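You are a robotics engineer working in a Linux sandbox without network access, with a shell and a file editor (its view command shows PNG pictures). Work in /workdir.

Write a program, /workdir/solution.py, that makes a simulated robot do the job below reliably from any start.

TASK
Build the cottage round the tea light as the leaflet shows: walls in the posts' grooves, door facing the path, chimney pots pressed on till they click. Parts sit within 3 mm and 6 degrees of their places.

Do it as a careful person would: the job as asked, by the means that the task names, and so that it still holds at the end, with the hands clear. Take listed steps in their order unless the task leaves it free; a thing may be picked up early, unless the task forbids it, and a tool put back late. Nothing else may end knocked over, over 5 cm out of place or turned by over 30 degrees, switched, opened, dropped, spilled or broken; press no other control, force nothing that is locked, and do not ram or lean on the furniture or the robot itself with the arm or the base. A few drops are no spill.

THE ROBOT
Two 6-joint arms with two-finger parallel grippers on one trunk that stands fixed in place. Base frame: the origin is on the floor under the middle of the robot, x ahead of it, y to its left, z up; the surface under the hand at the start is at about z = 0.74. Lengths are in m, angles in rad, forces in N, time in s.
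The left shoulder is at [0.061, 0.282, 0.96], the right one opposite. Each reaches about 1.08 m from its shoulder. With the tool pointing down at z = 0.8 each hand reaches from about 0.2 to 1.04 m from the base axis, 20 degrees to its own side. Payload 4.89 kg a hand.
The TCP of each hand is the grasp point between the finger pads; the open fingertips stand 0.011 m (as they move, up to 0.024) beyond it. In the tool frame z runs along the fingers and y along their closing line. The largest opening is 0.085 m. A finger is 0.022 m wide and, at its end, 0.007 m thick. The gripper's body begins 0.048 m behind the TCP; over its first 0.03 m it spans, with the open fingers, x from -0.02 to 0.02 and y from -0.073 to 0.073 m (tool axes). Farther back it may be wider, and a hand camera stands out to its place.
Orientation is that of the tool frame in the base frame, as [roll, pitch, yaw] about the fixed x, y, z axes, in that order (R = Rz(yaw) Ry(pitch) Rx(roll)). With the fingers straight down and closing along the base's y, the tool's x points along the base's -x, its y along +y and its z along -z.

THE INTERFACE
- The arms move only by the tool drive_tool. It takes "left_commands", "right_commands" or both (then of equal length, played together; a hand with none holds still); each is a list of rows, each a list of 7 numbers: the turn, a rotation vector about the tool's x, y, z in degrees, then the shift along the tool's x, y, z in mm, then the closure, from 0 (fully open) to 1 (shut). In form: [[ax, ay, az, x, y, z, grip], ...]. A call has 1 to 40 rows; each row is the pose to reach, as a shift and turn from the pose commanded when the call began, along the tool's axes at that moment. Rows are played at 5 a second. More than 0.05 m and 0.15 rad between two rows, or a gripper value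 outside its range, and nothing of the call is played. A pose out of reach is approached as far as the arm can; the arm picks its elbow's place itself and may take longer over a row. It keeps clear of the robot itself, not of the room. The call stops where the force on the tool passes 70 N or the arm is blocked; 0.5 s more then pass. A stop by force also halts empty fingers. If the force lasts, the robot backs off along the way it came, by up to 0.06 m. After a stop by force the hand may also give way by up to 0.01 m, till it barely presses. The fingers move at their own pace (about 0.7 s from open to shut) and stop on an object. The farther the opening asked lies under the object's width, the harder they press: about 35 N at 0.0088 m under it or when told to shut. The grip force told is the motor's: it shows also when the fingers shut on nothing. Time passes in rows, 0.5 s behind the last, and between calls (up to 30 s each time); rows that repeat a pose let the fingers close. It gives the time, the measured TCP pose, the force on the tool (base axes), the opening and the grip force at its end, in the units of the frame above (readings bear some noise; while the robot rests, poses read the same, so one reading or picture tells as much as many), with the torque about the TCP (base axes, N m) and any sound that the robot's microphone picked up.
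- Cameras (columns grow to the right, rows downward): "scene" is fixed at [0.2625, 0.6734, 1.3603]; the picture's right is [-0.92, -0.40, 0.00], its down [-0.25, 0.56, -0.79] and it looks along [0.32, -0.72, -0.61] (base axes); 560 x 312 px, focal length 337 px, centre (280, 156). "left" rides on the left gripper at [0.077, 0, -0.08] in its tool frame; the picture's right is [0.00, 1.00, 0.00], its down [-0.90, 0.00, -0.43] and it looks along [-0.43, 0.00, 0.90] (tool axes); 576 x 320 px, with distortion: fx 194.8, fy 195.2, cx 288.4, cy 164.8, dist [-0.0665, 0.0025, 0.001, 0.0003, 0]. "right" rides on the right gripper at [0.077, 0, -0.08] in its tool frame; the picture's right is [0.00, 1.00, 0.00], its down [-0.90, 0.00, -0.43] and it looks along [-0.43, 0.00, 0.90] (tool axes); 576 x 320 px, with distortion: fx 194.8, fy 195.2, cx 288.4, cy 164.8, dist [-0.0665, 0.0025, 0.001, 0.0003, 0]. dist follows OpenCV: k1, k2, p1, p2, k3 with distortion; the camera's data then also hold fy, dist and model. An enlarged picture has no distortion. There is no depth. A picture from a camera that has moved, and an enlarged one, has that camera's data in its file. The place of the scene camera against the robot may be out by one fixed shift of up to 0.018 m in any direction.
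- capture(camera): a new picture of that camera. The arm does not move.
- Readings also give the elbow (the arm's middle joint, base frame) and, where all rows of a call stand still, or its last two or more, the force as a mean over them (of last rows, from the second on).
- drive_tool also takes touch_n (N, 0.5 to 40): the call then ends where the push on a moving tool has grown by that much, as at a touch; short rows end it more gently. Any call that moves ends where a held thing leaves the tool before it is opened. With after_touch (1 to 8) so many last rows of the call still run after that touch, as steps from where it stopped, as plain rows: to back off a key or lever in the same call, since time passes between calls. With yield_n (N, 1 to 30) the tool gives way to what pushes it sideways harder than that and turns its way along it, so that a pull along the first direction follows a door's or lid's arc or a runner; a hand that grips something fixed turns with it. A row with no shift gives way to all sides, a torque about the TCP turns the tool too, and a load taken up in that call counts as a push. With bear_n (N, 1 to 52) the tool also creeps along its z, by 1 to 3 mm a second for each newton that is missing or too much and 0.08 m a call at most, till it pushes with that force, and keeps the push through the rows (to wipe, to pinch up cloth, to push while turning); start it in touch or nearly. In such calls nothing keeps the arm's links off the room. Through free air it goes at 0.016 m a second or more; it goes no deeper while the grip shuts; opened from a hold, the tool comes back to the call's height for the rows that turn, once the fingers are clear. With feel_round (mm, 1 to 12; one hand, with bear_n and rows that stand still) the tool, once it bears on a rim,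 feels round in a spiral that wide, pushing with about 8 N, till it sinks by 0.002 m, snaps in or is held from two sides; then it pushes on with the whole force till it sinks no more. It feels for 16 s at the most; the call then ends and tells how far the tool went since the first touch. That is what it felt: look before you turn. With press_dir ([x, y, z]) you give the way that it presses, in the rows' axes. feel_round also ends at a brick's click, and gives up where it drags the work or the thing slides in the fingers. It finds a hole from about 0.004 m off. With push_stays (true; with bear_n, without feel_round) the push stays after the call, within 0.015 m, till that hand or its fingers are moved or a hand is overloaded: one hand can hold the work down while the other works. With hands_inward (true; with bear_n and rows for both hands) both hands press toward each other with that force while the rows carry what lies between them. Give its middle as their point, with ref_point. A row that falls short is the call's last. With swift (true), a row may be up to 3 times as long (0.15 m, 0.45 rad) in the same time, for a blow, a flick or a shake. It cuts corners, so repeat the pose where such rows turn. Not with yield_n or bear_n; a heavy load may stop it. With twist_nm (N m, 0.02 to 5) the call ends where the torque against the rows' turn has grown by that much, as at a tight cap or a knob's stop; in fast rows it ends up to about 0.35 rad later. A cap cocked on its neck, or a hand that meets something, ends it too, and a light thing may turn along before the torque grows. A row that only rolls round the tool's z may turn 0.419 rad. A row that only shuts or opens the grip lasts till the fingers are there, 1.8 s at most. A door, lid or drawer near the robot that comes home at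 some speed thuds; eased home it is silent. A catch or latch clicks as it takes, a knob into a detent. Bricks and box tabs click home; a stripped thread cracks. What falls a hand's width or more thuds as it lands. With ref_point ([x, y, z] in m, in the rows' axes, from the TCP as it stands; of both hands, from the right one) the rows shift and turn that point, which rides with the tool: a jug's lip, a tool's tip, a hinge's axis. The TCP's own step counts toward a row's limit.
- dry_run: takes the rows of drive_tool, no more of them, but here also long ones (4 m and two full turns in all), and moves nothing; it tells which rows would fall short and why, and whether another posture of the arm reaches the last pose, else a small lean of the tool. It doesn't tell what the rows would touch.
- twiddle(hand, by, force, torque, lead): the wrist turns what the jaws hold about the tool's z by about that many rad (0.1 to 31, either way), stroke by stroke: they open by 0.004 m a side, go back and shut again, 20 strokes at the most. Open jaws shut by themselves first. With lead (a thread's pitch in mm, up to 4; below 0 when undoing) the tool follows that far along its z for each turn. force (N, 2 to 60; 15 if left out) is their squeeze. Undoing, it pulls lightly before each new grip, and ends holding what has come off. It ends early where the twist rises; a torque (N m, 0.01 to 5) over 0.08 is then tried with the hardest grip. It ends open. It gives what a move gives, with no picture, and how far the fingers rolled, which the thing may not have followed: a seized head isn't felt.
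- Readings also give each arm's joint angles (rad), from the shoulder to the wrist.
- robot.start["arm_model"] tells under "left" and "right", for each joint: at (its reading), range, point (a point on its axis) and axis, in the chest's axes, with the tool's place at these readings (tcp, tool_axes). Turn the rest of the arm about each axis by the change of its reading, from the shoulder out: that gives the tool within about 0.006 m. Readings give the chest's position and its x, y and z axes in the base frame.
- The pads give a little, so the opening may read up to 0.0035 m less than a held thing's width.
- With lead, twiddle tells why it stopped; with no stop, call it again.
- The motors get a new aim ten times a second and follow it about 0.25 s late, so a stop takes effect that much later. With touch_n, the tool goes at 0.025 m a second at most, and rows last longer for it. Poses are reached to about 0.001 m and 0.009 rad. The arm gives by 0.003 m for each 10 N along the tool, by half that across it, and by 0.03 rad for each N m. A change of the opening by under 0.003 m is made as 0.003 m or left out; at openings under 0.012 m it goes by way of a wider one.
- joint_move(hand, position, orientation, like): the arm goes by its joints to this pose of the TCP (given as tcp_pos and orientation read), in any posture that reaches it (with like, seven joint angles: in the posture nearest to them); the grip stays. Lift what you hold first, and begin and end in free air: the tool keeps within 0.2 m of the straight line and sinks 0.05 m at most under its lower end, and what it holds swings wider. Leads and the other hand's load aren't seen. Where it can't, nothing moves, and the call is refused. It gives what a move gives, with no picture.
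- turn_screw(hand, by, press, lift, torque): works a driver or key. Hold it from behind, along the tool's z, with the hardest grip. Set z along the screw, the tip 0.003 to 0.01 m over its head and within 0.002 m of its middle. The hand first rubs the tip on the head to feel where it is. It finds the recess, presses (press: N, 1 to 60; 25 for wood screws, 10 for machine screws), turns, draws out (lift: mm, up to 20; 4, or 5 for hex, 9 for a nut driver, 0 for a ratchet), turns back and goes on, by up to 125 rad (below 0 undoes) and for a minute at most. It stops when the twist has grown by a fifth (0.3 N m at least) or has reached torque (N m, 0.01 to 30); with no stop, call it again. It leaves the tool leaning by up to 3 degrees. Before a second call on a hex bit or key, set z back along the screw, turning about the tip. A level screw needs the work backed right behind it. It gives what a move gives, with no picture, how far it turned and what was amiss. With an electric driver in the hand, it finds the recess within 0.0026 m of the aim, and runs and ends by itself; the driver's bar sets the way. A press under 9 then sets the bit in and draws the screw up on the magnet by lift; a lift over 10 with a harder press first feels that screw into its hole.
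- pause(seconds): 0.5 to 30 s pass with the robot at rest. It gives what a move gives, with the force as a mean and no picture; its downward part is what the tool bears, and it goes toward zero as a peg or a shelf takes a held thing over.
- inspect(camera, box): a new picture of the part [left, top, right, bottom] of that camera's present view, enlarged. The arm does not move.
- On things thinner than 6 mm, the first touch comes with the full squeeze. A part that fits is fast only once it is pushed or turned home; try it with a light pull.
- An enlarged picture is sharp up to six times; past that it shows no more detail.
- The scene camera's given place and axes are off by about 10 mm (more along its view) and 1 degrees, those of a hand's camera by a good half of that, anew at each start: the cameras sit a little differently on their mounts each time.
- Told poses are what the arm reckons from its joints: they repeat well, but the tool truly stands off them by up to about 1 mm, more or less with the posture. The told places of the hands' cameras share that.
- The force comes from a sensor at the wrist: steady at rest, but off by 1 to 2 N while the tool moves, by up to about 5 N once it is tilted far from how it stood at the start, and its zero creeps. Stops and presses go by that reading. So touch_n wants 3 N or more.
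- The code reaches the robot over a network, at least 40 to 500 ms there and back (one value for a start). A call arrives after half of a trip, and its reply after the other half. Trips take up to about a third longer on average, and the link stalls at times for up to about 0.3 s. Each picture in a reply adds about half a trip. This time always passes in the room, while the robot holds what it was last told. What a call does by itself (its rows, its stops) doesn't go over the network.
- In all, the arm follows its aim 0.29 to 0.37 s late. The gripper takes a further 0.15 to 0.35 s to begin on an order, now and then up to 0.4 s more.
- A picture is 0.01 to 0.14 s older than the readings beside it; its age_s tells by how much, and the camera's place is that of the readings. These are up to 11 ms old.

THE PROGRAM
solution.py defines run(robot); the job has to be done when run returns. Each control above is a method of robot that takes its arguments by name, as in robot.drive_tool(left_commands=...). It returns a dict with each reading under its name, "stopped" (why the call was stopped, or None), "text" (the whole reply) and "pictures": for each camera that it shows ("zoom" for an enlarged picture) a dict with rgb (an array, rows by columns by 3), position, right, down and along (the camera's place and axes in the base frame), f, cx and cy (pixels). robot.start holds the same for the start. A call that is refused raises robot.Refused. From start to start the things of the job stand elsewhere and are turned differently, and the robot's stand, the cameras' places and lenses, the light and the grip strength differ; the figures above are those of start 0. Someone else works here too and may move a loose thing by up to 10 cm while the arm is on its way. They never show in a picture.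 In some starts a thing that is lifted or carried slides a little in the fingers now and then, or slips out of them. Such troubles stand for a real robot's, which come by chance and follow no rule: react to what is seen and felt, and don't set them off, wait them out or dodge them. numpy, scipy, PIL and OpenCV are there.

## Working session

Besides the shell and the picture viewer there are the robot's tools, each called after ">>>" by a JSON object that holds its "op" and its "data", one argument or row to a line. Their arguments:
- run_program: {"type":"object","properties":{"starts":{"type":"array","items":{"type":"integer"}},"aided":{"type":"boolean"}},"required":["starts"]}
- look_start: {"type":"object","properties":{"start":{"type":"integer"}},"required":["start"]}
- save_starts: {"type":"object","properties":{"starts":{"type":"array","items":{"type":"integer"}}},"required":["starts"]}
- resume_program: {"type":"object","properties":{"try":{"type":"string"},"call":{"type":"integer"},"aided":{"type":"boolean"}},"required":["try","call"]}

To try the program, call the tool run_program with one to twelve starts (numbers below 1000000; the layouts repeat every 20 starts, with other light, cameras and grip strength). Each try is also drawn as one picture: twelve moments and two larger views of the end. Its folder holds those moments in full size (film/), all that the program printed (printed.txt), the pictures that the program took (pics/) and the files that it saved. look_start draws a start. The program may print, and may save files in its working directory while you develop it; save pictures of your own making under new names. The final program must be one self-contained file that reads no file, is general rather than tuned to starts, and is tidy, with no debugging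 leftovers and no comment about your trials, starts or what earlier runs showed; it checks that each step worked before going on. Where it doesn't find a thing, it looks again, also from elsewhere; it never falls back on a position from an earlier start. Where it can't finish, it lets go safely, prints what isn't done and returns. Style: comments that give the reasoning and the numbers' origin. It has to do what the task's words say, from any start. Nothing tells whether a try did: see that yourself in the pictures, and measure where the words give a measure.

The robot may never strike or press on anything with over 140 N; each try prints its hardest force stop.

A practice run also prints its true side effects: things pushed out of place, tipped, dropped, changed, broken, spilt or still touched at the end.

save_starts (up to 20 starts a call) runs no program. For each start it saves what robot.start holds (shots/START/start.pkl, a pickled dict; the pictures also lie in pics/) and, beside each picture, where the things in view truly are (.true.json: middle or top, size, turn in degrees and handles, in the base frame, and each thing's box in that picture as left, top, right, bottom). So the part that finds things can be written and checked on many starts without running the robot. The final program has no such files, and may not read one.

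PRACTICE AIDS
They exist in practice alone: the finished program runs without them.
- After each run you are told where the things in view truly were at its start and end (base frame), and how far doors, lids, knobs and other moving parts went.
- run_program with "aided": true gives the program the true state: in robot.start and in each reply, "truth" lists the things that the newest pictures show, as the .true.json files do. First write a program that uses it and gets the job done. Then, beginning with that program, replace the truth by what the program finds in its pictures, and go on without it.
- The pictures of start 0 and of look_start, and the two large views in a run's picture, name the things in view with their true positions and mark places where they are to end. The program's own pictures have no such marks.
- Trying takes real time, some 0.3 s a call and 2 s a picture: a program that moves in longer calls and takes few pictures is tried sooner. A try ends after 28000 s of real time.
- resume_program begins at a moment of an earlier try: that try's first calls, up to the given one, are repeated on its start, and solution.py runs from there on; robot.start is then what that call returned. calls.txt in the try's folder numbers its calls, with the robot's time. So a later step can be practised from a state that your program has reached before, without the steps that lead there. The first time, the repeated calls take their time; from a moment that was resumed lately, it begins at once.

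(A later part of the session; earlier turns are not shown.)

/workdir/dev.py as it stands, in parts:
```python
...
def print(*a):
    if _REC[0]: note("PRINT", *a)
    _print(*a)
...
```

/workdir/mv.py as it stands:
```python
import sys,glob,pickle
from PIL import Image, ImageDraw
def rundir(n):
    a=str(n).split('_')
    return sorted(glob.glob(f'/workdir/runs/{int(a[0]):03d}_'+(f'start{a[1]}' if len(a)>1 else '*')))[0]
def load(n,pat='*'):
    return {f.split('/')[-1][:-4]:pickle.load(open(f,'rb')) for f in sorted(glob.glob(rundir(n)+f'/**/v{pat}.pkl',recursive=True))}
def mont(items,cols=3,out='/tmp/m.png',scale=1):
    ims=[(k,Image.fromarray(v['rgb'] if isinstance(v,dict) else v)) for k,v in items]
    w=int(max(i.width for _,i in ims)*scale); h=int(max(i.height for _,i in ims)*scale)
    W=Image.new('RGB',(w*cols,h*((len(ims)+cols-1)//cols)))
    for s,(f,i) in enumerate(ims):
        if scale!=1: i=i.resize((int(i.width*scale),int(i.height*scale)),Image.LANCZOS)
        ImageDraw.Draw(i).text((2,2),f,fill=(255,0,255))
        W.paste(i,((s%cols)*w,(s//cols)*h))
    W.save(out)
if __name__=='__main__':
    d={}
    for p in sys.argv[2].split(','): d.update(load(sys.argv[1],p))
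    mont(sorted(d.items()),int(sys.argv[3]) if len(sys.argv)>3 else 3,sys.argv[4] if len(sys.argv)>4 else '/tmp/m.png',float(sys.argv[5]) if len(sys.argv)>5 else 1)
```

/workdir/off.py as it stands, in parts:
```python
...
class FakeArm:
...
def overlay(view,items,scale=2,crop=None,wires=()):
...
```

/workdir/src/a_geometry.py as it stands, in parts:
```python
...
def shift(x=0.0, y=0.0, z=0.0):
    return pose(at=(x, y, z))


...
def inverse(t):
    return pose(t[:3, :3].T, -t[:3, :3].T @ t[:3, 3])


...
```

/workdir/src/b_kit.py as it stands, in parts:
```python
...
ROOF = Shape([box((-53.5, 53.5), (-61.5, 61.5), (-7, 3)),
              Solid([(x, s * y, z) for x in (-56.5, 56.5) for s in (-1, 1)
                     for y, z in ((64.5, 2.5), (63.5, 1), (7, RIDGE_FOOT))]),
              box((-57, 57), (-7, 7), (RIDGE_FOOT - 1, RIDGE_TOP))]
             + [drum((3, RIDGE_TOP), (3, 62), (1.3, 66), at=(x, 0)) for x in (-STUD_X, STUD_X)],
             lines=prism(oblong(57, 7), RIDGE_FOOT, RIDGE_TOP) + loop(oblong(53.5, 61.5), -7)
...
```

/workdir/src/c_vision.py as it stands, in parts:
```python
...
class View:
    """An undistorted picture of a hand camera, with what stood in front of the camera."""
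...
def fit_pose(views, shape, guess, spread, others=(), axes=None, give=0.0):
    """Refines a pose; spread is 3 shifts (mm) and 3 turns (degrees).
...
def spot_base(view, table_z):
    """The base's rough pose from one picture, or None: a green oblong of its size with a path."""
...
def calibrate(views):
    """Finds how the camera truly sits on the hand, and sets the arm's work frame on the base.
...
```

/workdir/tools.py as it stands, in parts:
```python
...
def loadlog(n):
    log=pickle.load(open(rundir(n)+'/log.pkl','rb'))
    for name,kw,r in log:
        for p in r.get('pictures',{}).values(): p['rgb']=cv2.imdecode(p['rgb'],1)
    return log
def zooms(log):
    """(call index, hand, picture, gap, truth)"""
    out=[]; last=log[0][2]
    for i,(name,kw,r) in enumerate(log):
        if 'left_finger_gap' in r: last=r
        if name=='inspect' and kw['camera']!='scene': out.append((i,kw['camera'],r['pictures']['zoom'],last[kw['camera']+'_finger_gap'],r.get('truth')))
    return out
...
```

```bash
cd /workdir && cat src/i_job.py dev.py && cat tools.py off.py
```

```text
# ---------------------------------------------------------------- the job

class Gone(Trouble):
    """The part is not where it was thought to be."""


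def upright_axes(t, shape):
    return pose(at=carry(t, shape.middle))


def pick(room, part, grasp):
    """Takes the part, after a last look from just above it."""
    arm, kind, hand = grasp.arm, part.kind, inverse(grasp.grip)
    t = grasp.start @ hand
    height = approach_height(kind, grasp.start, t, grasp.opening)
    arm.set_gap(grasp.opening)
    room.travel(arm, pose(at=way_up(t) * height) @ t)

    view = arm.look(carry(grasp.start, kind.shape.corners))
    seen = fit_pose([view], kind.shape, grasp.start, [1.5, 1.5, 0.3, 0.3, 0.3, 0.3 if kind.round else 1.5],
                    room.things(part), axes=upright_axes(grasp.start, kind.shape))
    note("last look", kind.name, seen.x, seen.support)
    if seen.support < SURE - 0.1:
        raise Gone(f"the {kind.name} has moved")
    t = seen.pose @ hand
    arm.drive([arm.corrected(pose(at=way_up(t) * height) @ t)] * 2)
    if arm.slide(t[:3, 3] - arm.tool[:3, 3], 5 * MM, touch_n=5):
        short = arm.tool[2, 3] - t[2, 3]
        note("touched", short, arm.force)
        arm.slide(way_up(t) * (height if short > 3 * MM else 1 * MM), 10 * MM)
        if short > 3 * MM:
            raise Gone(f"the fingers met something on their way down to the {kind.name}")

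    arm.set_gap(0.0)
    note("gripped", arm.gap, grasp.width, (inverse(t) @ arm.tool)[:3, 3], arm.force)
    if not -4 * MM < arm.gap - grasp.width < 2 * MM:
        arm.set_gap(grasp.opening)
        arm.slide(way_up(t) * height, 10 * MM)
        raise Gone(f"the fingers did not close on the {kind.name} as they should")
    arm.held, part.pose = (part, inverse(arm.tool) @ seen.pose), None
    arm.slide(UP * 25 * MM, 5 * MM)
    check_held(arm, grasp)


def check_held(arm, grasp):
    if arm.gap < grasp.width - 3.6 * MM:
        part, arm.held = arm.held[0], None
        raise Gone(f"the {part.kind.name} slipped out of the fingers")


def sight(room, arm, points, landmarks, others):
    """Pictures of the points from the working hand and from the idle one, both set on the landmarks."""
    views = [arm.look(points), room.other(arm).look(points, 20 * MM)]
    for view in views:
        hand = [(hand_shape(arm.gap), arm.tool)] if view.arm is not arm else []
        support = anchor(view, landmarks, others + hand)
        note("anchor", view.mend[:3, 3], support)
    return views


def measure_grip(room, grasp, landmarks):
    """Finds how the part lies in the hand, as against the landmarks round its place."""
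    arm = grasp.arm
    part, grip = arm.held
    shape = part.kind.shape
    points = np.vstack([carry(arm.tool @ grip, shape.corners), grasp.seat[:3, 3] + UP * part.kind.entry])
    views = sight(room, arm, points, landmarks, room.things() + [(shape, arm.tool @ grip)])
    tool = views[0].tool
    others = room.things() + [(hand_shape(arm.gap), tool)]
    # The pads fix the part across the closing line; along them it can slide and swing.
    for slid in (1.5, 6):
        seen = fit_pose(views, shape, tool @ grip, [slid, 0.4, slid, 0.5, 1.5 * slid, 0.5], others,
                        axes=tool @ shift(z=15 * MM), give=0.15)
        note("in hand", seen.x[:3], np.degrees(seen.x[3:6]), seen.support, seen.error[:3])
        if seen.support > SURE:
            break
    else:
        raise Trouble(f"the {part.kind.name} can't be made out in the hand")
    arm.held = (part, inverse(arm.tool) @ seen.pose)


def push_home(room, grasp, landmarks):
    """Lines the held part up over its seat and slides it in, by feel."""
    arm, seat = grasp.arm, grasp.seat
    part = arm.held[0]
    kind = part.kind
    foot = np.array([0, 0, kind.shape.corners[:, 2].min()])

    def height():
        return (arm.tool @ arm.held[1])[2, 3] - seat[2, 3]

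    def sink(to, step, touch_n):
        stopped = height() - to > 0.5 * MM and arm.slide(-UP * (height() - to), step, touch_n=touch_n)
        note("sink", to, height(), arm.force, arm.reply[arm.side + "_wrist_torque"], stopped)
        check_held(arm, grasp)
        return not stopped

    room.travel(arm, lifted(seat, kind.entry + HOVER) @ inverse(arm.held[1]))
    for attempt in range(6):
        check_held(arm, grasp)
        measure_grip(room, grasp, landmarks)
        grip = arm.held[1]
        arm.settle(lifted(seat, kind.entry + 3 * MM) @ inverse(grip), carry(grip, foot))
        note("lined up", carry(inverse(seat) @ arm.tool @ grip, foot), np.degrees(vector_of(inverse(seat) @ arm.tool @ grip)))
        if kind is CHIMNEY_POT:
            sink(-10 * MM, 1 * MM, 33)
            note(arm.reply["text"][-200:])
        else:
            (sink(kind.entry - 4 * MM, 1 * MM, 3 if kind.entry > 0.02 else 5)
             and sink(4 * MM, 5 * MM, 8) and sink(-3 * MM, 1 * MM, 5))
        if height() < 2 * MM:
            return
        arm.slide(UP * (kind.entry + HOVER - height()), 5 * MM)
    raise Trouble(f"the {kind.name} does not go into its place")


def let_go(arm, width):
    part, grip = arm.held
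    part.pose, arm.held = arm.tool @ grip, None
    arm.set_gap(min(width + LET_GO, WIDEST))
    arm.slide(way_up(arm.tool) * RETREAT, 10 * MM)


def confirm(room, arm, part, seat, landmarks):
    """Looks whether the part sits as it should, now that the fingers are off it."""
    shape = part.kind.shape
    part.pose = seat
    views = sight(room, arm, carry(seat, shape.corners), landmarks, room.things())
    seen = fit_pose(views, shape, seat, [1, 1, 2, 1, 1, 0 if part.kind.round else 2],
                    room.things(part) + [(hand_shape(arm.gap), arm.tool)], axes=seat, give=0.2)
    note("sits", part.kind.name, seen.x[:3], np.degrees(seen.x[3:6]), seen.support)
    if seen.support < SURE - 0.1 or np.abs(seen.x[:3]).max() > 2.2 * MM or np.abs(seen.x[3:6]).max() > np.radians(4.5):
        raise Gone(f"the {part.kind.name} does not sit in its place")
    part.pose = seat @ pose(rot_of([0, 0, seen.x[5]]), (*seen.x[:2], 0))
    part.seated = True


def put(room, part, seats, landmarks):
    """Gets a part onto one of the seats, finding it anew if it has moved or fallen."""
    last = None
    for attempt in range(4):
        try:
            if part.pose is None and not search(room, [part], last):
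                raise Trouble(f"the {part.kind.name} is nowhere to be seen")
            last = part.pose[:3, 3]
            grasp = choose_grasp(room, part, seats)
            if grasp is None:
                raise Trouble(f"the {part.kind.name} lies where the hands can't take it")
            note("grasp", part.kind.name, grasp.arm.side, grasp.cost, grasp.opening, np.degrees(vector_of(grasp.start @ inverse(grasp.grip) @ DOWN)), np.degrees(vector_of(grasp.seat @ inverse(grasp.grip) @ DOWN)))
            pick(room, part, grasp)
            push_home(room, grasp, landmarks)
            let_go(grasp.arm, grasp.width)
            confirm(room, grasp.arm, part, grasp.seat, landmarks)
            return
        except Gone as trouble:
            print(f"{trouble}; looking for it again")
            part.pose = None
    raise Trouble(f"the {part.kind.name} could not be put in its place")


def measure_posts(room, arm, posts):
    """Each post has a little play in its socket, and the walls' grooves have less."""
    tops = np.array([carry(post.pose, (0, 0, POST_HIGH * MM)) for post in posts])
    view = room.observe(arm, tops, 5, 0.18, but=posts, margin=22 * MM)
    anchor(view, [(POST, post.pose) for post in posts], room.things())
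    for post in posts:
        seen = fit_pose([view], POST, post.pose, [0.4, 0.4, 0, 0, 0, 2], room.things(post))
        note("post", seen.pose, seen.support)
        if seen.support > SURE:
            post.pose = seen.pose


def between(a, b):
    """The seat of a wall: midway between the grooves that two posts turn to each other."""
    ends = [min(carry(p.pose, [(6.5 * MM, 0, 0), (0, 6.5 * MM, 0)]),
                key=lambda groove: np.linalg.norm(groove - q.pose[:3, 3])) for p, q in ((a, b), (b, a))]
    along = ends[1] - ends[0]
    return pose(at=np.mean(ends, 0)) @ turn("z", np.degrees(np.arctan2(along[1], along[0])))


def build(room):
    find_base(room)
    light, roof, tree = Part(TEA_LIGHT), Part(COTTAGE_ROOF), Part(FIR_TREE)
    pots = [Part(CHIMNEY_POT), Part(CHIMNEY_POT)]
    room.parts += [light, *pots, tree, roof]
    search(room, [part for part in room.parts if part.pose is None])
    base = [(BASE, HERE)]

    put(room, light, [shift(HOUSE_X * MM)], base)

    # The far posts go in first, and all with their grooves turned inwards.
    posts = [part for part in room.parts if part.kind is CORNER_POST][::-1]
    for post, (x, y), yaw in zip(posts, SOCKETS, (180, 90, -90, 0)):
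        put(room, post, [shift(x * MM, y * MM) @ turn("z", yaw)], base)

    walls = [part for part in room.parts if part.kind in (PLAIN_WALL, WINDOW_WALL, DOOR_WALL)]
    for wall, (a, b) in zip(walls, ((0, 1), (1, 3), (0, 2), (2, 3))):
        measure_posts(room, room.left, posts)
        put(room, wall, [between(posts[a], posts[b])], [(POST, posts[i].pose) for i in (a, b)])

    put(room, roof, [shift(HOUSE_X * MM, 0, POST_HIGH * MM)], base + [(POST, post.pose) for post in posts])
    for pot, x in zip(pots, (1, -1)):
        x *= np.sign(roof.pose[0, 0])
        put(room, pot, [roof.pose @ shift(x * STUD_X * MM, 0, RIDGE_TOP * MM)], [(ROOF, roof.pose)])
    put(room, tree, [shift(*np.array(TREE_SOCKET) * MM)], base)


def run(robot):
    room = Room(robot)
    try:
        build(room)
        print("The cottage is built.")
    except Trouble as trouble:
        print(f"Not finished: {trouble}.")
    for arm in room.arms:
        room.rest(arm)


# ======== development hooks (never in the final program) ========
import pickle as _pk, time as _time, traceback as _tb
_REC = [None]
_NOTES = []
def _fmt(a):
    if isinstance(a, np.ndarray) and a.shape == (4, 4):
        return f"<{np.round(a[:3, 3] * 1000, 1).tolist()} yaw {heading(a):.1f} tilt {tilt(a):.1f}>"
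    if isinstance(a, np.ndarray):
        return str(np.round(a * 1000, 2).tolist()) + 'm' if 0 < np.abs(a).max() < 0.02 else str(np.round(a, 2).tolist())
    if isinstance(a, (float, np.floating)):
        return f"{a * 1000:.1f}m" if abs(a) < 0.1 else f"{a:.2f}"
    return str(a)
def note(*args):
    r = _REC[0]
    _NOTES.append((f"[{r.n} {r.t:.0f}s] " if r else "") + " ".join(_fmt(a) for a in args))
    if r is None: print(_NOTES[-1])
class Recorder:
    def __init__(s, robot):
        s._r = robot; s.start = robot.start; s.Refused = robot.Refused; s.log = []; s.n = 0; s.t = 0
        s._note('start', {}, robot.start)
    def _note(s, name, kw, r):
        q = dict(r); s.t = r.get('t', s.t)
        if 'pictures' in q:
            q['pictures'] = {c: {**p, 'rgb': cv2.imencode('.png', p['rgb'])[1]} for c, p in r['pictures'].items()}
        s.log.append((name, kw, q))
    def __getattr__(s, name):
        def call(**kw):
            r = getattr(s._r, name)(**kw); s.n += 1
            s._note(name, kw, r); return r
        return call
_run = run
_print = print
def print(*a):
    if _REC[0]: note("PRINT", *a)
    _print(*a)
def run(robot):
    _REC[0] = Recorder(robot)
    try:
        _run(_REC[0])
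    except Exception:
        note(_tb.format_exc()); _print(_tb.format_exc()[-700:])
    finally:
        _pk.dump(_REC[0].log, open('log.pkl', 'wb')); open('notes.txt', 'w').write("\n".join(_NOTES) + "\n")
        _print('calls', _REC[0].n, 't', round(_REC[0].t), 'cpu', round(_time.process_time()))
import glob,pickle,cv2,numpy as np,sys
from PIL import Image, ImageDraw
from mv import mont, rundir
def loadlog(n):
    log=pickle.load(open(rundir(n)+'/log.pkl','rb'))
    for name,kw,r in log:
        for p in r.get('pictures',{}).values(): p['rgb']=cv2.imdecode(p['rgb'],1)
    return log
def zooms(log):
    """(call index, hand, picture, gap, truth)"""
    out=[]; last=log[0][2]
    for i,(name,kw,r) in enumerate(log):
        if 'left_finger_gap' in r: last=r
        if name=='inspect' and kw['camera']!='scene': out.append((i,kw['camera'],r['pictures']['zoom'],last[kw['camera']+'_finger_gap'],r.get('truth')))
    return out
if __name__=='__main__':
    z=zooms(loadlog(sys.argv[1])); a,b=int(sys.argv[2]),int(sys.argv[3])
    mont([(str(i),p) for i,h,p,g,t in z if a<=i<=b],int(sys.argv[4]),'/tmp/m.png',float(sys.argv[5]) if len(sys.argv)>5 else 1)
"""offline helpers: loads src/*.py into this namespace"""
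import glob,sys,time,pickle
for f in sorted(glob.glob('/workdir/src/*.py')): exec(compile(open(f).read(),f,'exec'))
from tools import loadlog,zooms
from mv import mont,load
np.set_printoptions(suppress=True,precision=3,linewidth=160)
class FakeArm:
    def __init__(s,start,side):
        tool=pose(Rotation.from_euler('xyz',start[side+'_orientation']).as_matrix(),start[side+'_tcp_pos'])
        s.told_mount=inverse(tool)@camera_pose(start['pictures'][side]); s.mount=s.told_mount.copy(); s.frame=np.eye(4); s.grey=np.ones(3); s.side=side
def overlay(view,items,scale=2,crop=None,wires=()):
    im=cv2.resize(view.rgb.astype(np.uint8),None,fx=scale,fy=scale,interpolation=cv2.INTER_CUBIC); allp=[]
    for shape,t in wires:
        for so in shape.solids:
            h=ConvexHull(so.corners); P=carry(inverse(view.camera)@t,so.corners)
            for f,(simp,nb) in enumerate(zip(h.simplices,h.neighbors)):
                for k in range(3):
                    if abs(h.equations[f,:3]@h.equations[nb[k],:3])<0.99:
                        a,b=P[np.delete(simp,k)]
                        if min(a[2],b[2])>0.01: cv2.line(im,*[tuple(np.round((view.pixels(q)+0.5)*scale-0.5).astype(int).tolist()) for q in (a,b)],(0,0,255),1)
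    for shape,t in items:
        e=Edges(view,shape,inverse(view.camera)@t,[],0.0); allp.append(e.pixels)
        for p in e.pixels: 
            q=np.round((p+0.5)*scale-0.5).astype(int); im[q[1],q[0]]=(0,255,255); im[q[1]+1,q[0]]=(0,0,255)
    if crop:
        allp=np.vstack(allp); c=((allp.min(0)+allp.max(0))/2*scale).astype(int) if len(allp) else np.array(im.shape[1::-1])//2
        x0=int(np.clip(c[0]-crop[0]//2,0,max(0,im.shape[1]-crop[0]))); y0=int(np.clip(c[1]-crop[1]//2,0,max(0,im.shape[0]-crop[1])))
        im=im[y0:y0+crop[1],x0:x0+crop[0]]
    return im
DATA=['8_2','9_25','9_46','9_70','9_91','9_113','9_157']
def ready(run):
    """views (work frame), arms, truth things with 'at' in mm in the true B frame"""
    log=loadlog(run); z=zooms(log); arms={h:FakeArm(log[0][2],h) for h in('left','right')}
    views=[View(p,arms[h],g) for i,h,p,g,t in z]
    seen={}
    for i,h,p,g,t in z:
        for q in t or []: seen[(q['name'],tuple(q['centre']))]=q
    post=sorted([t['centre'] for t in seen.values() if 'post' in t['name']])[0]; B=np.array([post[0]+0.09,post[1]+0.14,0.766])
    for t in seen.values(): t['at']=(np.array(t['centre'])-B)*1000
    import os; c=f'/tmp/cal_{run}.pkl'
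    if os.path.exists(c):
        for h,d in pickle.load(open(c,'rb')).items(): arms[h].__dict__.update(d)
    else:
        arms['right'].frame=inverse(spot_base(views[0],0.74)); calibrate(views[1:5])
        arms['left'].frame=arms['right'].frame; calibrate(views[-8:-4])
        pickle.dump({h:a.__dict__ for h,a in arms.items()},open(c,'wb'))
    return views,arms,list(seen.values())
```

```bash
cd /workdir && ls runs/010_start0 | head; cut -c1-260 runs/010_start0/notes.txt | tail -75
```

```text
calls.txt
film
film.png
log.pkl
notes.txt
pics
printed.txt
solution.py
[229 347s] last look window wall [0.03, 0.31, -0.08, -0.53, -1.74, 0.33]m 0.94
[232 352s] gripped 4.1m 4.0m [-0.22, 0.13, -0.56]m [-0.4, -0.1, 0.3]
[236 359s] anchor [0.15, 0.39, 0.5]m 0.83
[236 359s] anchor [0.31, 1.26, 0.37]m 0.81
[236 359s] in hand [-0.93, 0.72, 0.25]m [0.49, 0.07, -0.48] 0.74 [0.15, 0.03, 0.16]m
[241 365s] lined up [-0.0, -0.0, 0.08] [0.6, 0.78, 0.03]
[242 367s] sink 72.0m 72.2m [0.1, -0.5, 0.0] [0.07, 0.01, 0.02] None
[243 370s] sink 4.0m 4.0m [0.2, -0.1, 0.4] [0.02, 0.02, 0.01] None
[244 373s] sink -3.0m 0.8m [0.2, -0.3, 0.9] [0.04, -0.04, 0.01] stopped in row 7 (left hand): the force on the tool changed by as much as was asked; the commanded pose now lies on the row's line, as far along as the tool got
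[248 376s] anchor [0.13, 0.46, 0.6]m 0.77
[248 376s] anchor [0.8, 2.16, 0.06]m 0.76
[248 376s] sits window wall [-0.1, 0.11, 0.44]m [0.04, -0.19, -0.44] 0.94
[250 378s] post <[64.1, 46.4, 0.0] yaw 180.0 tilt 0.0> 0.73
[250 378s] post <[64.6, -45.9, 0.0] yaw 90.4 tilt 0.0> 0.61
[250 378s] post <[-11.7, 46.8, 0.0] yaw -89.9 tilt 0.0> 0.81
[250 378s] post <[-11.8, -45.8, 0.0] yaw -0.6 tilt 0.0> 0.81
[250 378s] grasp door wall left 0.46 26.0m [-0.14, 0.14, -90.0] [-0.0, -0.0, -90.08]
[253 384s] last look door wall [0.27, 0.2, -0.03, 0.56, -3.91, -0.24]m 0.94
[256 390s] gripped 4.1m 4.0m [-0.12, -0.06, 0.68]m [-1.1, -0.3, 0.4]
[260 394s] anchor [0.45, 0.87, 0.18]m 0.80
[260 394s] anchor [-0.47, -0.49, 1.75]m 0.81
[260 394s] in hand [-0.96, 0.39, 0.29]m [0.54, -0.13, 0.13] 0.76 [0.14, 0.03, 0.16]m
[265 401s] lined up [-0.0, 0.0, 0.08] [0.24, 0.1, -0.03]
[266 403s] sink 72.0m 72.1m [-0.2, -0.4, 0.6] [0.06, -0.03, 0.01] None
[267 406s] sink 4.0m 3.6m [0.4, -0.3, 0.2] [0.05, 0.05, 0.01] None
[268 408s] sink -3.0m 0.1m [0.0, 0.0, 0.7] [-0.02, -0.02, 0.02] stopped in row 7 (left hand): the force on the tool changed by as much as was asked; the commanded pose now lies on the row's line, as far along as the tool got
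[272 411s] anchor [0.13, 1.31, 1.53]m 0.68
[272 411s] anchor [-1.08, -1.12, 2.57]m 0.82
[272 411s] sits door wall [0.84, 0.34, 0.64]m [0.19, -0.26, -0.23] 0.87
[272 411s] grasp roof left 0.19 36.0m [0.0, 0.0, -39.62] [0.0, 0.0, -0.0]m
[275 416s] last look roof [0.24, 0.14, -0.15, -1.52, -3.15, -2.29]m 0.85
[278 421s] gripped 13.9m 14.0m [0.49, 1.32, 0.49]m [0.0, 0.0, -0.1]
[282 426s] anchor [0.13, 0.31, -0.46]m 0.87
[282 426s] anchor [-0.99, -0.5, 1.43]m 0.89
[282 426s] in hand [-0.27, 1.74, 0.04]m [0.52, -0.05, 0.56] 0.67 [0.07, 0.05, 0.16]m
[284 429s] lined up [-0.12, -0.13, 2.96]m [0.06, -0.48, -0.01]
[285 431s] sink 3.0m 3.0m [0.0, -0.2, -1.0] [0.04, 0.0, 0.02] None
[285 431s] sink 4.0m 3.0m [0.0, -0.2, -1.0] [0.04, 0.0, 0.02] False
[286 434s] sink -3.0m -0.0m [-0.1, 0.2, 0.0] [-0.03, -0.02, 0.01] stopped in row 6 (left hand): the force on the tool changed by as much as was asked; the commanded pose now lies on the row's line, as far along as the tool got
[290 436s] anchor [0.0, 0.35, -0.67]m 0.90
[290 436s] anchor [-0.39, 0.03, 1.06]m 0.86
[290 436s] sits roof [1.28, -0.23, 1.28]m [0.07, -0.34, -0.02] 0.65
[290 436s] grasp chimney pot right 0.97 40.0m [0.0, 0.0, 14.84] [0.0, 0.0, 14.98]
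[294 447s] last look chimney pot [-0.66, 0.09, -0.01, 3.58, -7.92, -0.0]m 0.69
[297 452s] gripped 18.4m 18.0m [-0.28, 0.11, -0.33]m [-0.5, -0.2, -0.9]
[301 457s] anchor [-0.8, 0.37, -0.73]m 0.80
[301 457s] anchor [-1.58, -0.28, -1.07]m 0.72
[301 457s] in hand [-0.27, 0.05, 0.43]m [-0.16, -0.16, 0.0] 0.69 [0.08, 0.02, 0.09]m
[305 462s] lined up [-0.23, -0.0, 14.12]m [-0.17, -0.32, -0.17]
[306 468s] sink -10.0m 0.7m [-0.7, -0.8, 19.3] [0.01, 0.02, -0.01] None
[306 468s]  -0.3, 1.2841]
right joints allow a turn about the tool's z of: [2.793, -3.142]
chest position: [-0.0003, -0.0, 0.96]
chest axes: [[1.0, 0.0, 0.0005], [0.0, 1.0, 0.0], [-0.0005, 0.0, 1.0]]
heard: snap
[310 471s] anchor [-0.45, 0.29, -0.21]m 0.81
[310 471s] anchor [-2.32, 2.82, 0.79]m 0.66
[310 471s] sits chimney pot [1.03, -0.82, 1.76]m [-1.14, -0.52, 0.0] 0.61
[310 471s] grasp chimney pot right 1.40 40.0m [0.0, 0.0, 90.0] [0.0, 0.0, 59.98]
[313 478s] last look chimney pot [-0.35, -0.4, -0.14, 6.68, 1.51, -0.0]m 0.66
[316 483s] gripped 18.0m 18.0m [-0.3, -0.17, -0.32]m [-0.5, 0.0, -0.7]
[320 488s] anchor [-1.59, -1.14, 1.17]m 0.71
[320 488s] anchor [-2.01, 2.29, 0.3]m 0.61
[320 488s] in hand [-1.92, -0.09, 0.31]m [0.6, -0.54, 0.0] 0.69 [0.09, 0.02, 0.1]m
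[322 491s] lined up [-0.01, -0.13, 14.03]m [0.52, -0.44, -0.2]
[323 497s] sink -10.0m -0.4m [-0.9, 1.7, 18.4] [0.11, -0.04, -0.03] None
[323 497s] : [0.2541, -0.3139, 1.323]
right joints allow a turn about the tool's z of: [3.491, -2.443]
chest position: [-0.0002, -0.0, 0.96]
chest axes: [[1.0, 0.0, 0.0003], [0.0, 1.0, 0.0], [-0.0003, 0.0, 1.0]]
[327 500s] anchor [-1.03, 0.14, 1.17]m 0.64
[327 500s] anchor [-1.05, 2.96, 0.0]m 0.54
[327 500s] sits chimney pot [-2.26, 1.34, 5.08]m [0.51, -0.56, 0.0] 0.64
[327 500s] PRINT the chimney pot does not sit in its place; looking for it again
[362 565s] PRINT Not finished: the chimney pot is nowhere to be seen.
```

```bash
cd /workdir && cat shots/0/pics/000_scene.true.json | python3 -c "
import json,sys
for t in json.load(sys.stdin): print(t)
" | cut -c1-250; cat mv.py
```

```text
time_s
things
import sys,glob,pickle
from PIL import Image, ImageDraw
def rundir(n):
    a=str(n).split('_')
    return sorted(glob.glob(f'/workdir/runs/{int(a[0]):03d}_'+(f'start{a[1]}' if len(a)>1 else '*')))[0]
def load(n,pat='*'):
    return {f.split('/')[-1][:-4]:pickle.load(open(f,'rb')) for f in sorted(glob.glob(rundir(n)+f'/**/v{pat}.pkl',recursive=True))}
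def mont(items,cols=3,out='/tmp/m.png',scale=1):
    ims=[(k,Image.fromarray(v['rgb'] if isinstance(v,dict) else v)) for k,v in items]
    w=int(max(i.width for _,i in ims)*scale); h=int(max(i.height for _,i in ims)*scale)
    W=Image.new('RGB',(w*cols,h*((len(ims)+cols-1)//cols)))
    for s,(f,i) in enumerate(ims):
        if scale!=1: i=i.resize((int(i.width*scale),int(i.height*scale)),Image.LANCZOS)
        ImageDraw.Draw(i).text((2,2),f,fill=(255,0,255))
        W.paste(i,((s%cols)*w,(s//cols)*h))
    W.save(out)
if __name__=='__main__':
    d={}
    for p in sys.argv[2].split(','): d.update(load(sys.argv[1],p))
    mont(sorted(d.items()),int(sys.argv[3]) if len(sys.argv)>3 else 3,sys.argv[4] if len(sys.argv)>4 else '/tmp/m.png',float(sys.argv[5]) if len(sys.argv)>5 else 1)
```

```bash
cd /workdir && python3 tools.py 10_0 279 327 3 1 && python3 - <<'E'
from tools import *
log=loadlog('10_0')
print(log[306][2].keys()); print(log[306][2]['text'])
print([ (i,n) for i,(n,k,r) in enumerate(log) if n=='inspect' and 279<=i<=327])
for i in (300,301,309,310,319,320,326,327):
    print(i,[(t['name'],t['centre'],t.get('size'),t.get('turn')) for t in log[i][2].get('truth',[]) if 'pot' in t['name'] or 'roof' in t['name']])
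E
```

```text
dict_keys(['stopped', 'text', 't', 'left_tcp_pos', 'left_orientation', 'left_wrist_force', 'left_wrist_torque', 'left_finger_gap', 'left_finger_force', 'left_joint angles', 'left_elbow', 'right_tcp_pos', 'right_orientation', 'right_wrist_force', 'right_wrist_torque', 'right_finger_gap', 'right_finger_force', 'right_joint angles', 'right_elbow', "right joints allow a turn about the tool's z of", 'chest position', 'chest axes', 'heard', 'truth', 'pictures'])
t: 467.7
left_tcp_pos: [0.5034, 0.2149, 1.0538]
left_orientation: [3.14, 0.426, 2.185]
left_wrist_force: [-0.2, 0.4, 0.2]
left_wrist_torque: [-0.06, -0.02, -0.02]
left_finger_gap: 0.024
left_finger_force: 0.0
left_joint angles: [-0.028, -0.202, 0.0, 2.103, 2.149, 1.22, -0.939]
left_elbow: [-0.0249, 0.411, 1.3761]
right_tcp_pos: [0.6919, 0.0111, 0.929]
right_orientation: [-3.135, 0.015, -2.887]
right_wrist_force: [-0.7, -0.8, 19.3]
right_wrist_torque: [0.01, 0.02, -0.01]
right_finger_gap: 0.0184
right_finger_force: 34.7
right_joint angles: [0.426, 0.705, 0.0, 1.162, 1.881, 1.581, 0.171]
right_elbow: [0.308, -0.3, 1.2841]
right joints allow a turn about the tool's z of: [2.793, -3.142]
chest position: [-0.0003, -0.0, 0.96]
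chest axes: [[1.0, 0.0, 0.0005], [0.0, 1.0, 0.0], [-0.0005, 0.0, 1.0]]
heard: snap
[(281, 'inspect'), (282, 'inspect'), (289, 'inspect'), (290, 'inspect'), (294, 'inspect'), (300, 'inspect'), (301, 'inspect'), (309, 'inspect'), (310, 'inspect'), (313, 'inspect'), (319, 'inspect'), (320, 'inspect'), (326, 'inspect'), (327, 'inspect')]
300 [('cottage roof', [0.646, 0.01, 0.871], [0.13, 0.114, 0.073], None), ('chimney pot', [0.688, 0.01, 0.926], [0.018, 0.018, 0.022], None), ('chimney pot', [0.658, -0.096, 0.762], [0.018, 0.018, 0.022], None)]
301 [('cottage roof', [0.646, 0.01, 0.871], [0.13, 0.114, 0.073], None), ('chimney pot', [0.688, 0.01, 0.926], [0.018, 0.018, 0.022], None), ('chimney pot', [0.658, -0.096, 0.762], [0.018, 0.018, 0.022], None)]
309 [('cottage roof', [0.646, 0.01, 0.872], [0.13, 0.114, 0.073], None), ('chimney pot', [0.69, 0.01, 0.909], [0.018, 0.018, 0.022], None), ('chimney pot', [0.658, -0.096, 0.762], [0.018, 0.018, 0.022], None)]
310 [('cottage roof', [0.646, 0.01, 0.872], [0.13, 0.114, 0.073], None), ('chimney pot', [0.69, 0.01, 0.909], [0.018, 0.018, 0.022], None), ('chimney pot', [0.658, -0.096, 0.762], [0.018, 0.018, 0.022], None)]
319 [('cottage roof', [0.646, 0.01, 0.872], [0.13, 0.114, 0.073], None), ('chimney pot', [0.69, 0.01, 0.909], [0.018, 0.018, 0.022], None), ('chimney pot', [0.603, 0.011, 0.926], [0.018, 0.018, 0.022], None)]
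320 [('cottage roof', [0.646, 0.01, 0.872], [0.13, 0.114, 0.073], None), ('chimney pot', [0.69, 0.01, 0.909], [0.018, 0.018, 0.022], None), ('chimney pot', [0.603, 0.011, 0.926], [0.018, 0.018, 0.022], None)]
326 [('cottage roof', [0.645, 0.009, 0.872], [0.13, 0.114, 0.073], None), ('chimney pot', [0.689, 0.009, 0.909], [0.018, 0.018, 0.022], None), ('chimney pot', [0.601, 0.009, 0.911], [0.018, 0.018, 0.022], None)]
327 [('cottage roof', [0.645, 0.009, 0.872], [0.13, 0.114, 0.073], None), ('chimney pot', [0.689, 0.009, 0.909], [0.018, 0.018, 0.022], None), ('chimney pot', [0.601, 0.009, 0.911], [0.018, 0.018, 0.022], None)]
```

View /tmp/m.png

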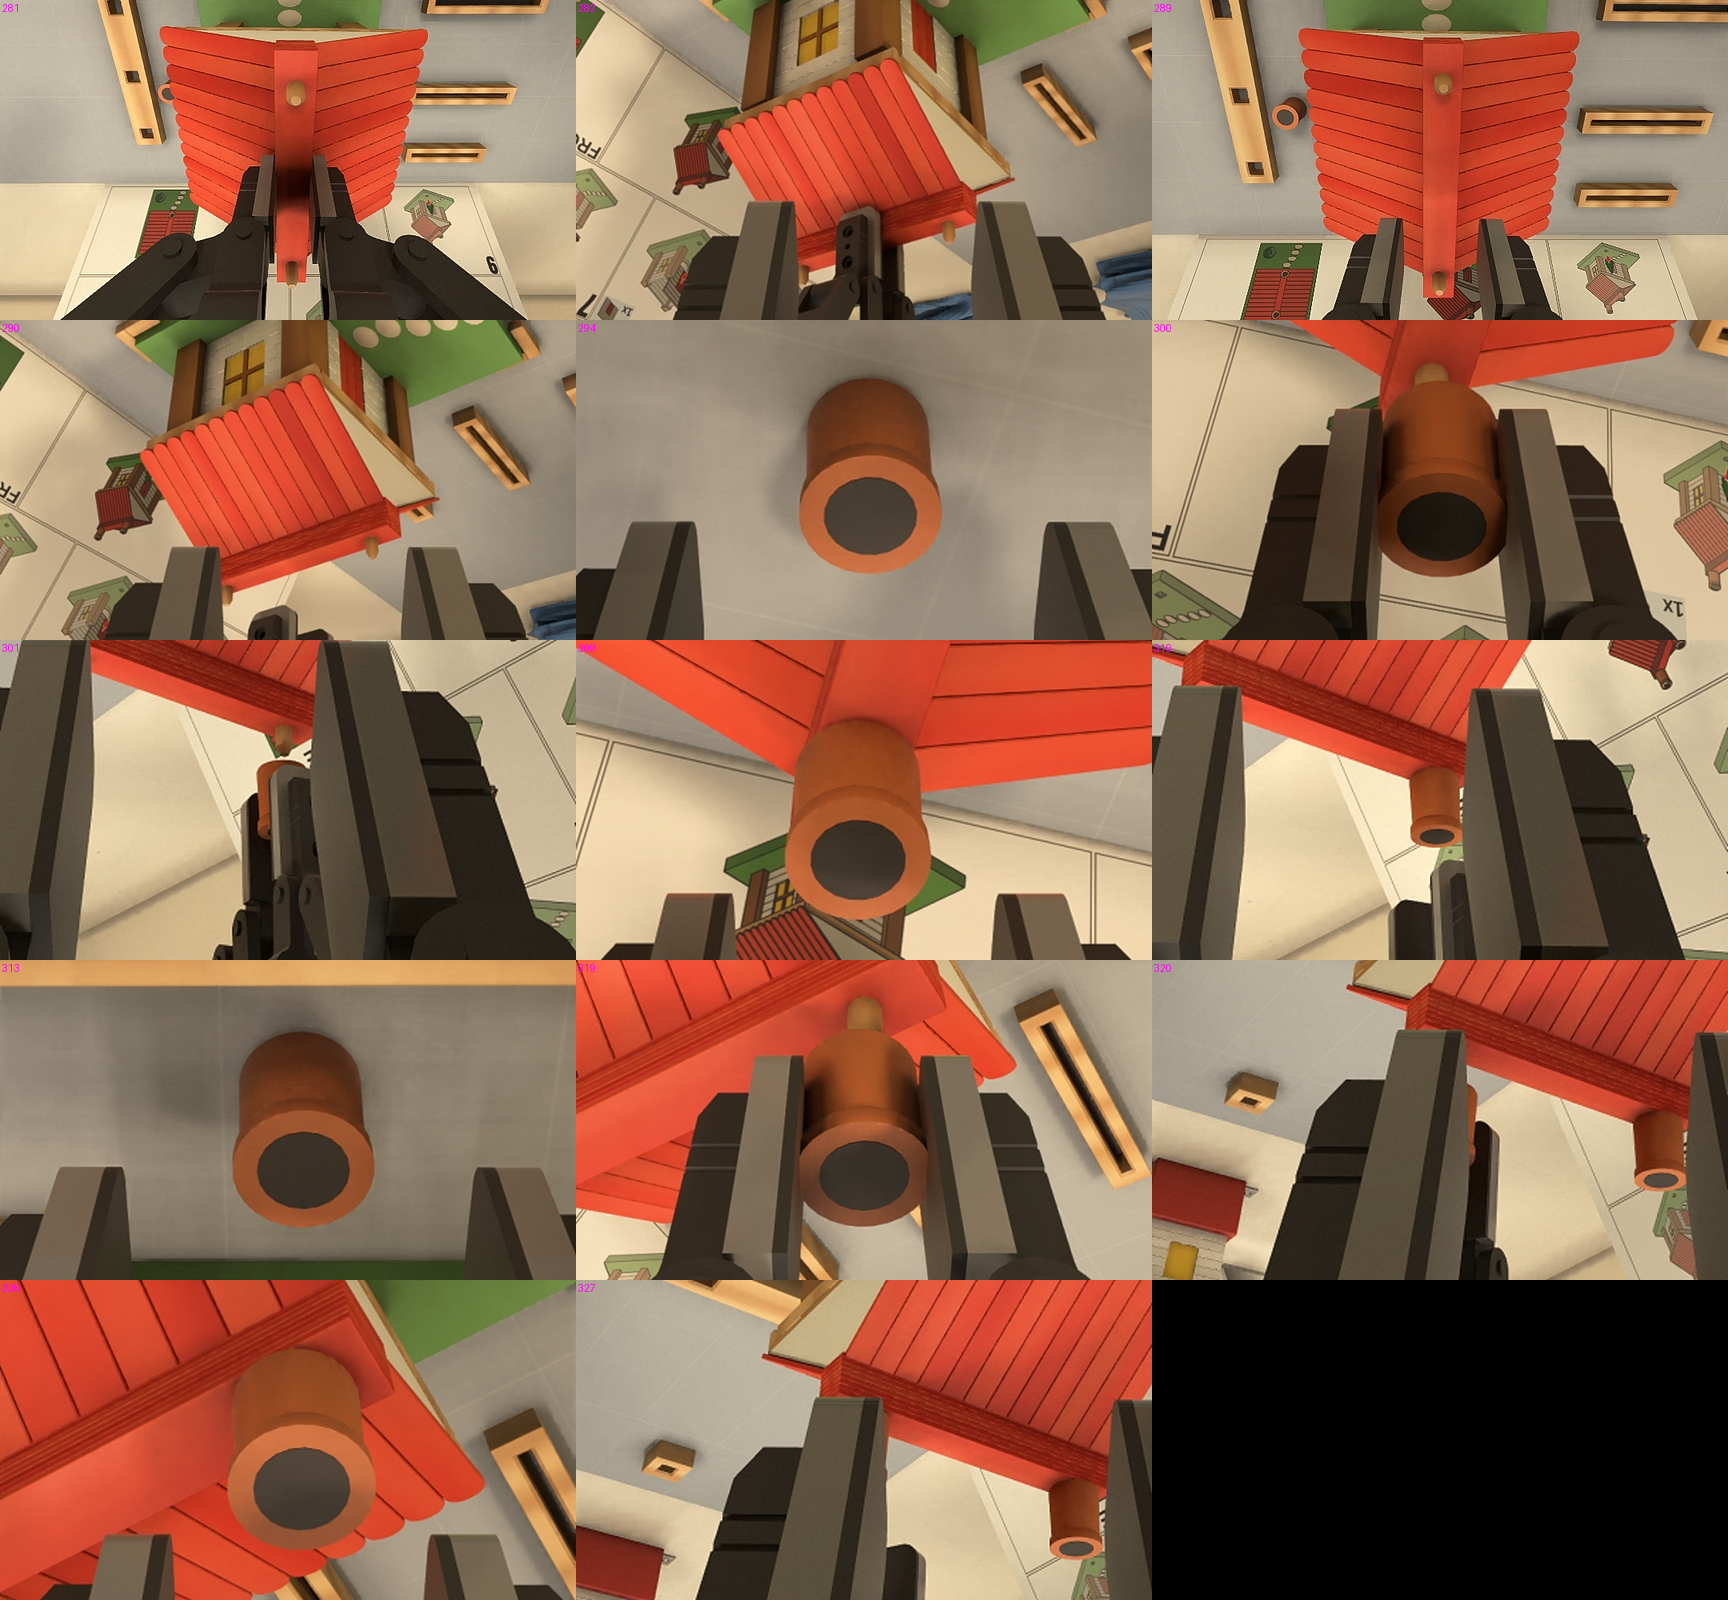

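```bash
cd /workdir && cat >> off.py <<'E'
def replayed(run):
    """{call: View} of a full run, with the arms calibrated as in that run; arms; log"""
    import os
    log=loadlog(run); z=zooms(log); arms={h:FakeArm(log[0][2],h) for h in('left','right')}
    views={i:View(p,arms[h],g) for i,h,p,g,t in z}
    from mv import rundir
    c=rundir(run)+'/cal.pkl'
    if os.path.exists(c):
        for h,d in pickle.load(open(c,'rb')).items(): arms[h].__dict__.update(d)
    else:
        v=list(views.values())
        arms['left'].frame=inverse(spot_base(v[0],0.74)); calibrate(v[1:5])
        arms['right'].frame=arms['left'].frame; calibrate(v[7:11])
        pickle.dump({h:a.__dict__ for h,a in arms.items()},open(c,'wb'))
    return views,arms,log
E
cat > t5.py <<'E'
from off import *
views,arms,log=replayed('10_0')
print(list(views))
print(inverse(arms['left'].frame)[:3,3], inverse(arms['right'].frame)[:3,3])
seat=shift(0.026,0,0.076)
ims=[]
for i in (289,290,309,326):
    v=views[i]
    f=fit_pose([v],ROOF,seat,[1,1,0.1,0.2,0.2,1])
    print(i,f.x[:3]*1000,f.support)
    ims.append((str(i),overlay(v,[(ROOF,f.pose)],1.5)))
mont(ims,2)
import json
for t in json.load(open('shots/0/pics/000_scene.true.json'))['things']: print(t['name'],t.get('centre'),t.get('size'))
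E
python3 t5.py
```

```text
[3, 6, 8, 10, 12, 14, 16, 19, 21, 23, 25, 27, 29, 31, 33, 35, 37, 39, 41, 43, 45, 48, 50, 52, 54, 56, 58, 60, 62, 64, 66, 68, 70, 72, 75, 77, 80, 86, 87, 97, 98, 101, 107, 108, 118, 119, 122, 128, 129, 138, 139, 142, 148, 149, 156, 157, 160, 166, 167, 177, 178, 181, 184, 190, 191, 202, 203, 205, 208, 214, 215, 223, 224, 226, 229, 235, 236, 247, 248, 250, 253, 259, 260, 271, 272, 275, 281, 282, 289, 290, 294, 300, 301, 309, 310, 313, 319, 320, 326, 327, 329, 332, 334, 337, 339, 341, 343, 346, 348, 351, 353, 356, 358, 360, 362]
[0.621 0.01  0.767] [0.622 0.011 0.766]
289 [ 0.94   0.074 -0.103] 0.8512491660674387
290 [-0.244  0.048  0.25 ] 0.6255244157975776
309 [-0.605  0.044 -0.002] 0.6100443012385968
326 [-0.342 -0.163 -0.021] 0.6058229940582754
battery tea light [0.729, -0.184, 0.769] [0.037, 0.037, 0.037]
grooved corner post [0.53, -0.13, 0.796] [0.018, 0.018, 0.086]
grooved corner post [0.588, -0.13, 0.796] [0.018, 0.018, 0.086]
grooved corner post [0.646, -0.13, 0.796] [0.018, 0.018, 0.086]
grooved corner post [0.704, -0.13, 0.796] [0.018, 0.018, 0.086]
plain wall [0.665, 0.168, 0.788] [0.082, 0.004, 0.074]
window wall [0.51, 0.168, 0.788] [0.066, 0.004, 0.074]
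window wall [0.73, 0.168, 0.788] [0.066, 0.004, 0.074]
door wall [0.585, 0.168, 0.788] [0.082, 0.004, 0.074]
cottage roof [0.511, 0.309, 0.787] [0.13, 0.114, 0.073]
fir tree [0.466, -0.346, 0.786] [0.028, 0.028, 0.07]
chimney pot [0.531, -0.209, 0.762] [0.018, 0.018, 0.022]
chimney pot [0.658, -0.096, 0.762] [0.018, 0.018, 0.022]
folded blue t-shirt [0.58, 0.55, 0.771] [0.189, 0.229, 0.021]
cottage base [0.62, 0.01, 0.761] [0.144, 0.184, 0.021]
cottage project board [0.62, 0.01, 0.751] [0.76, 0.31, 0.023]
```

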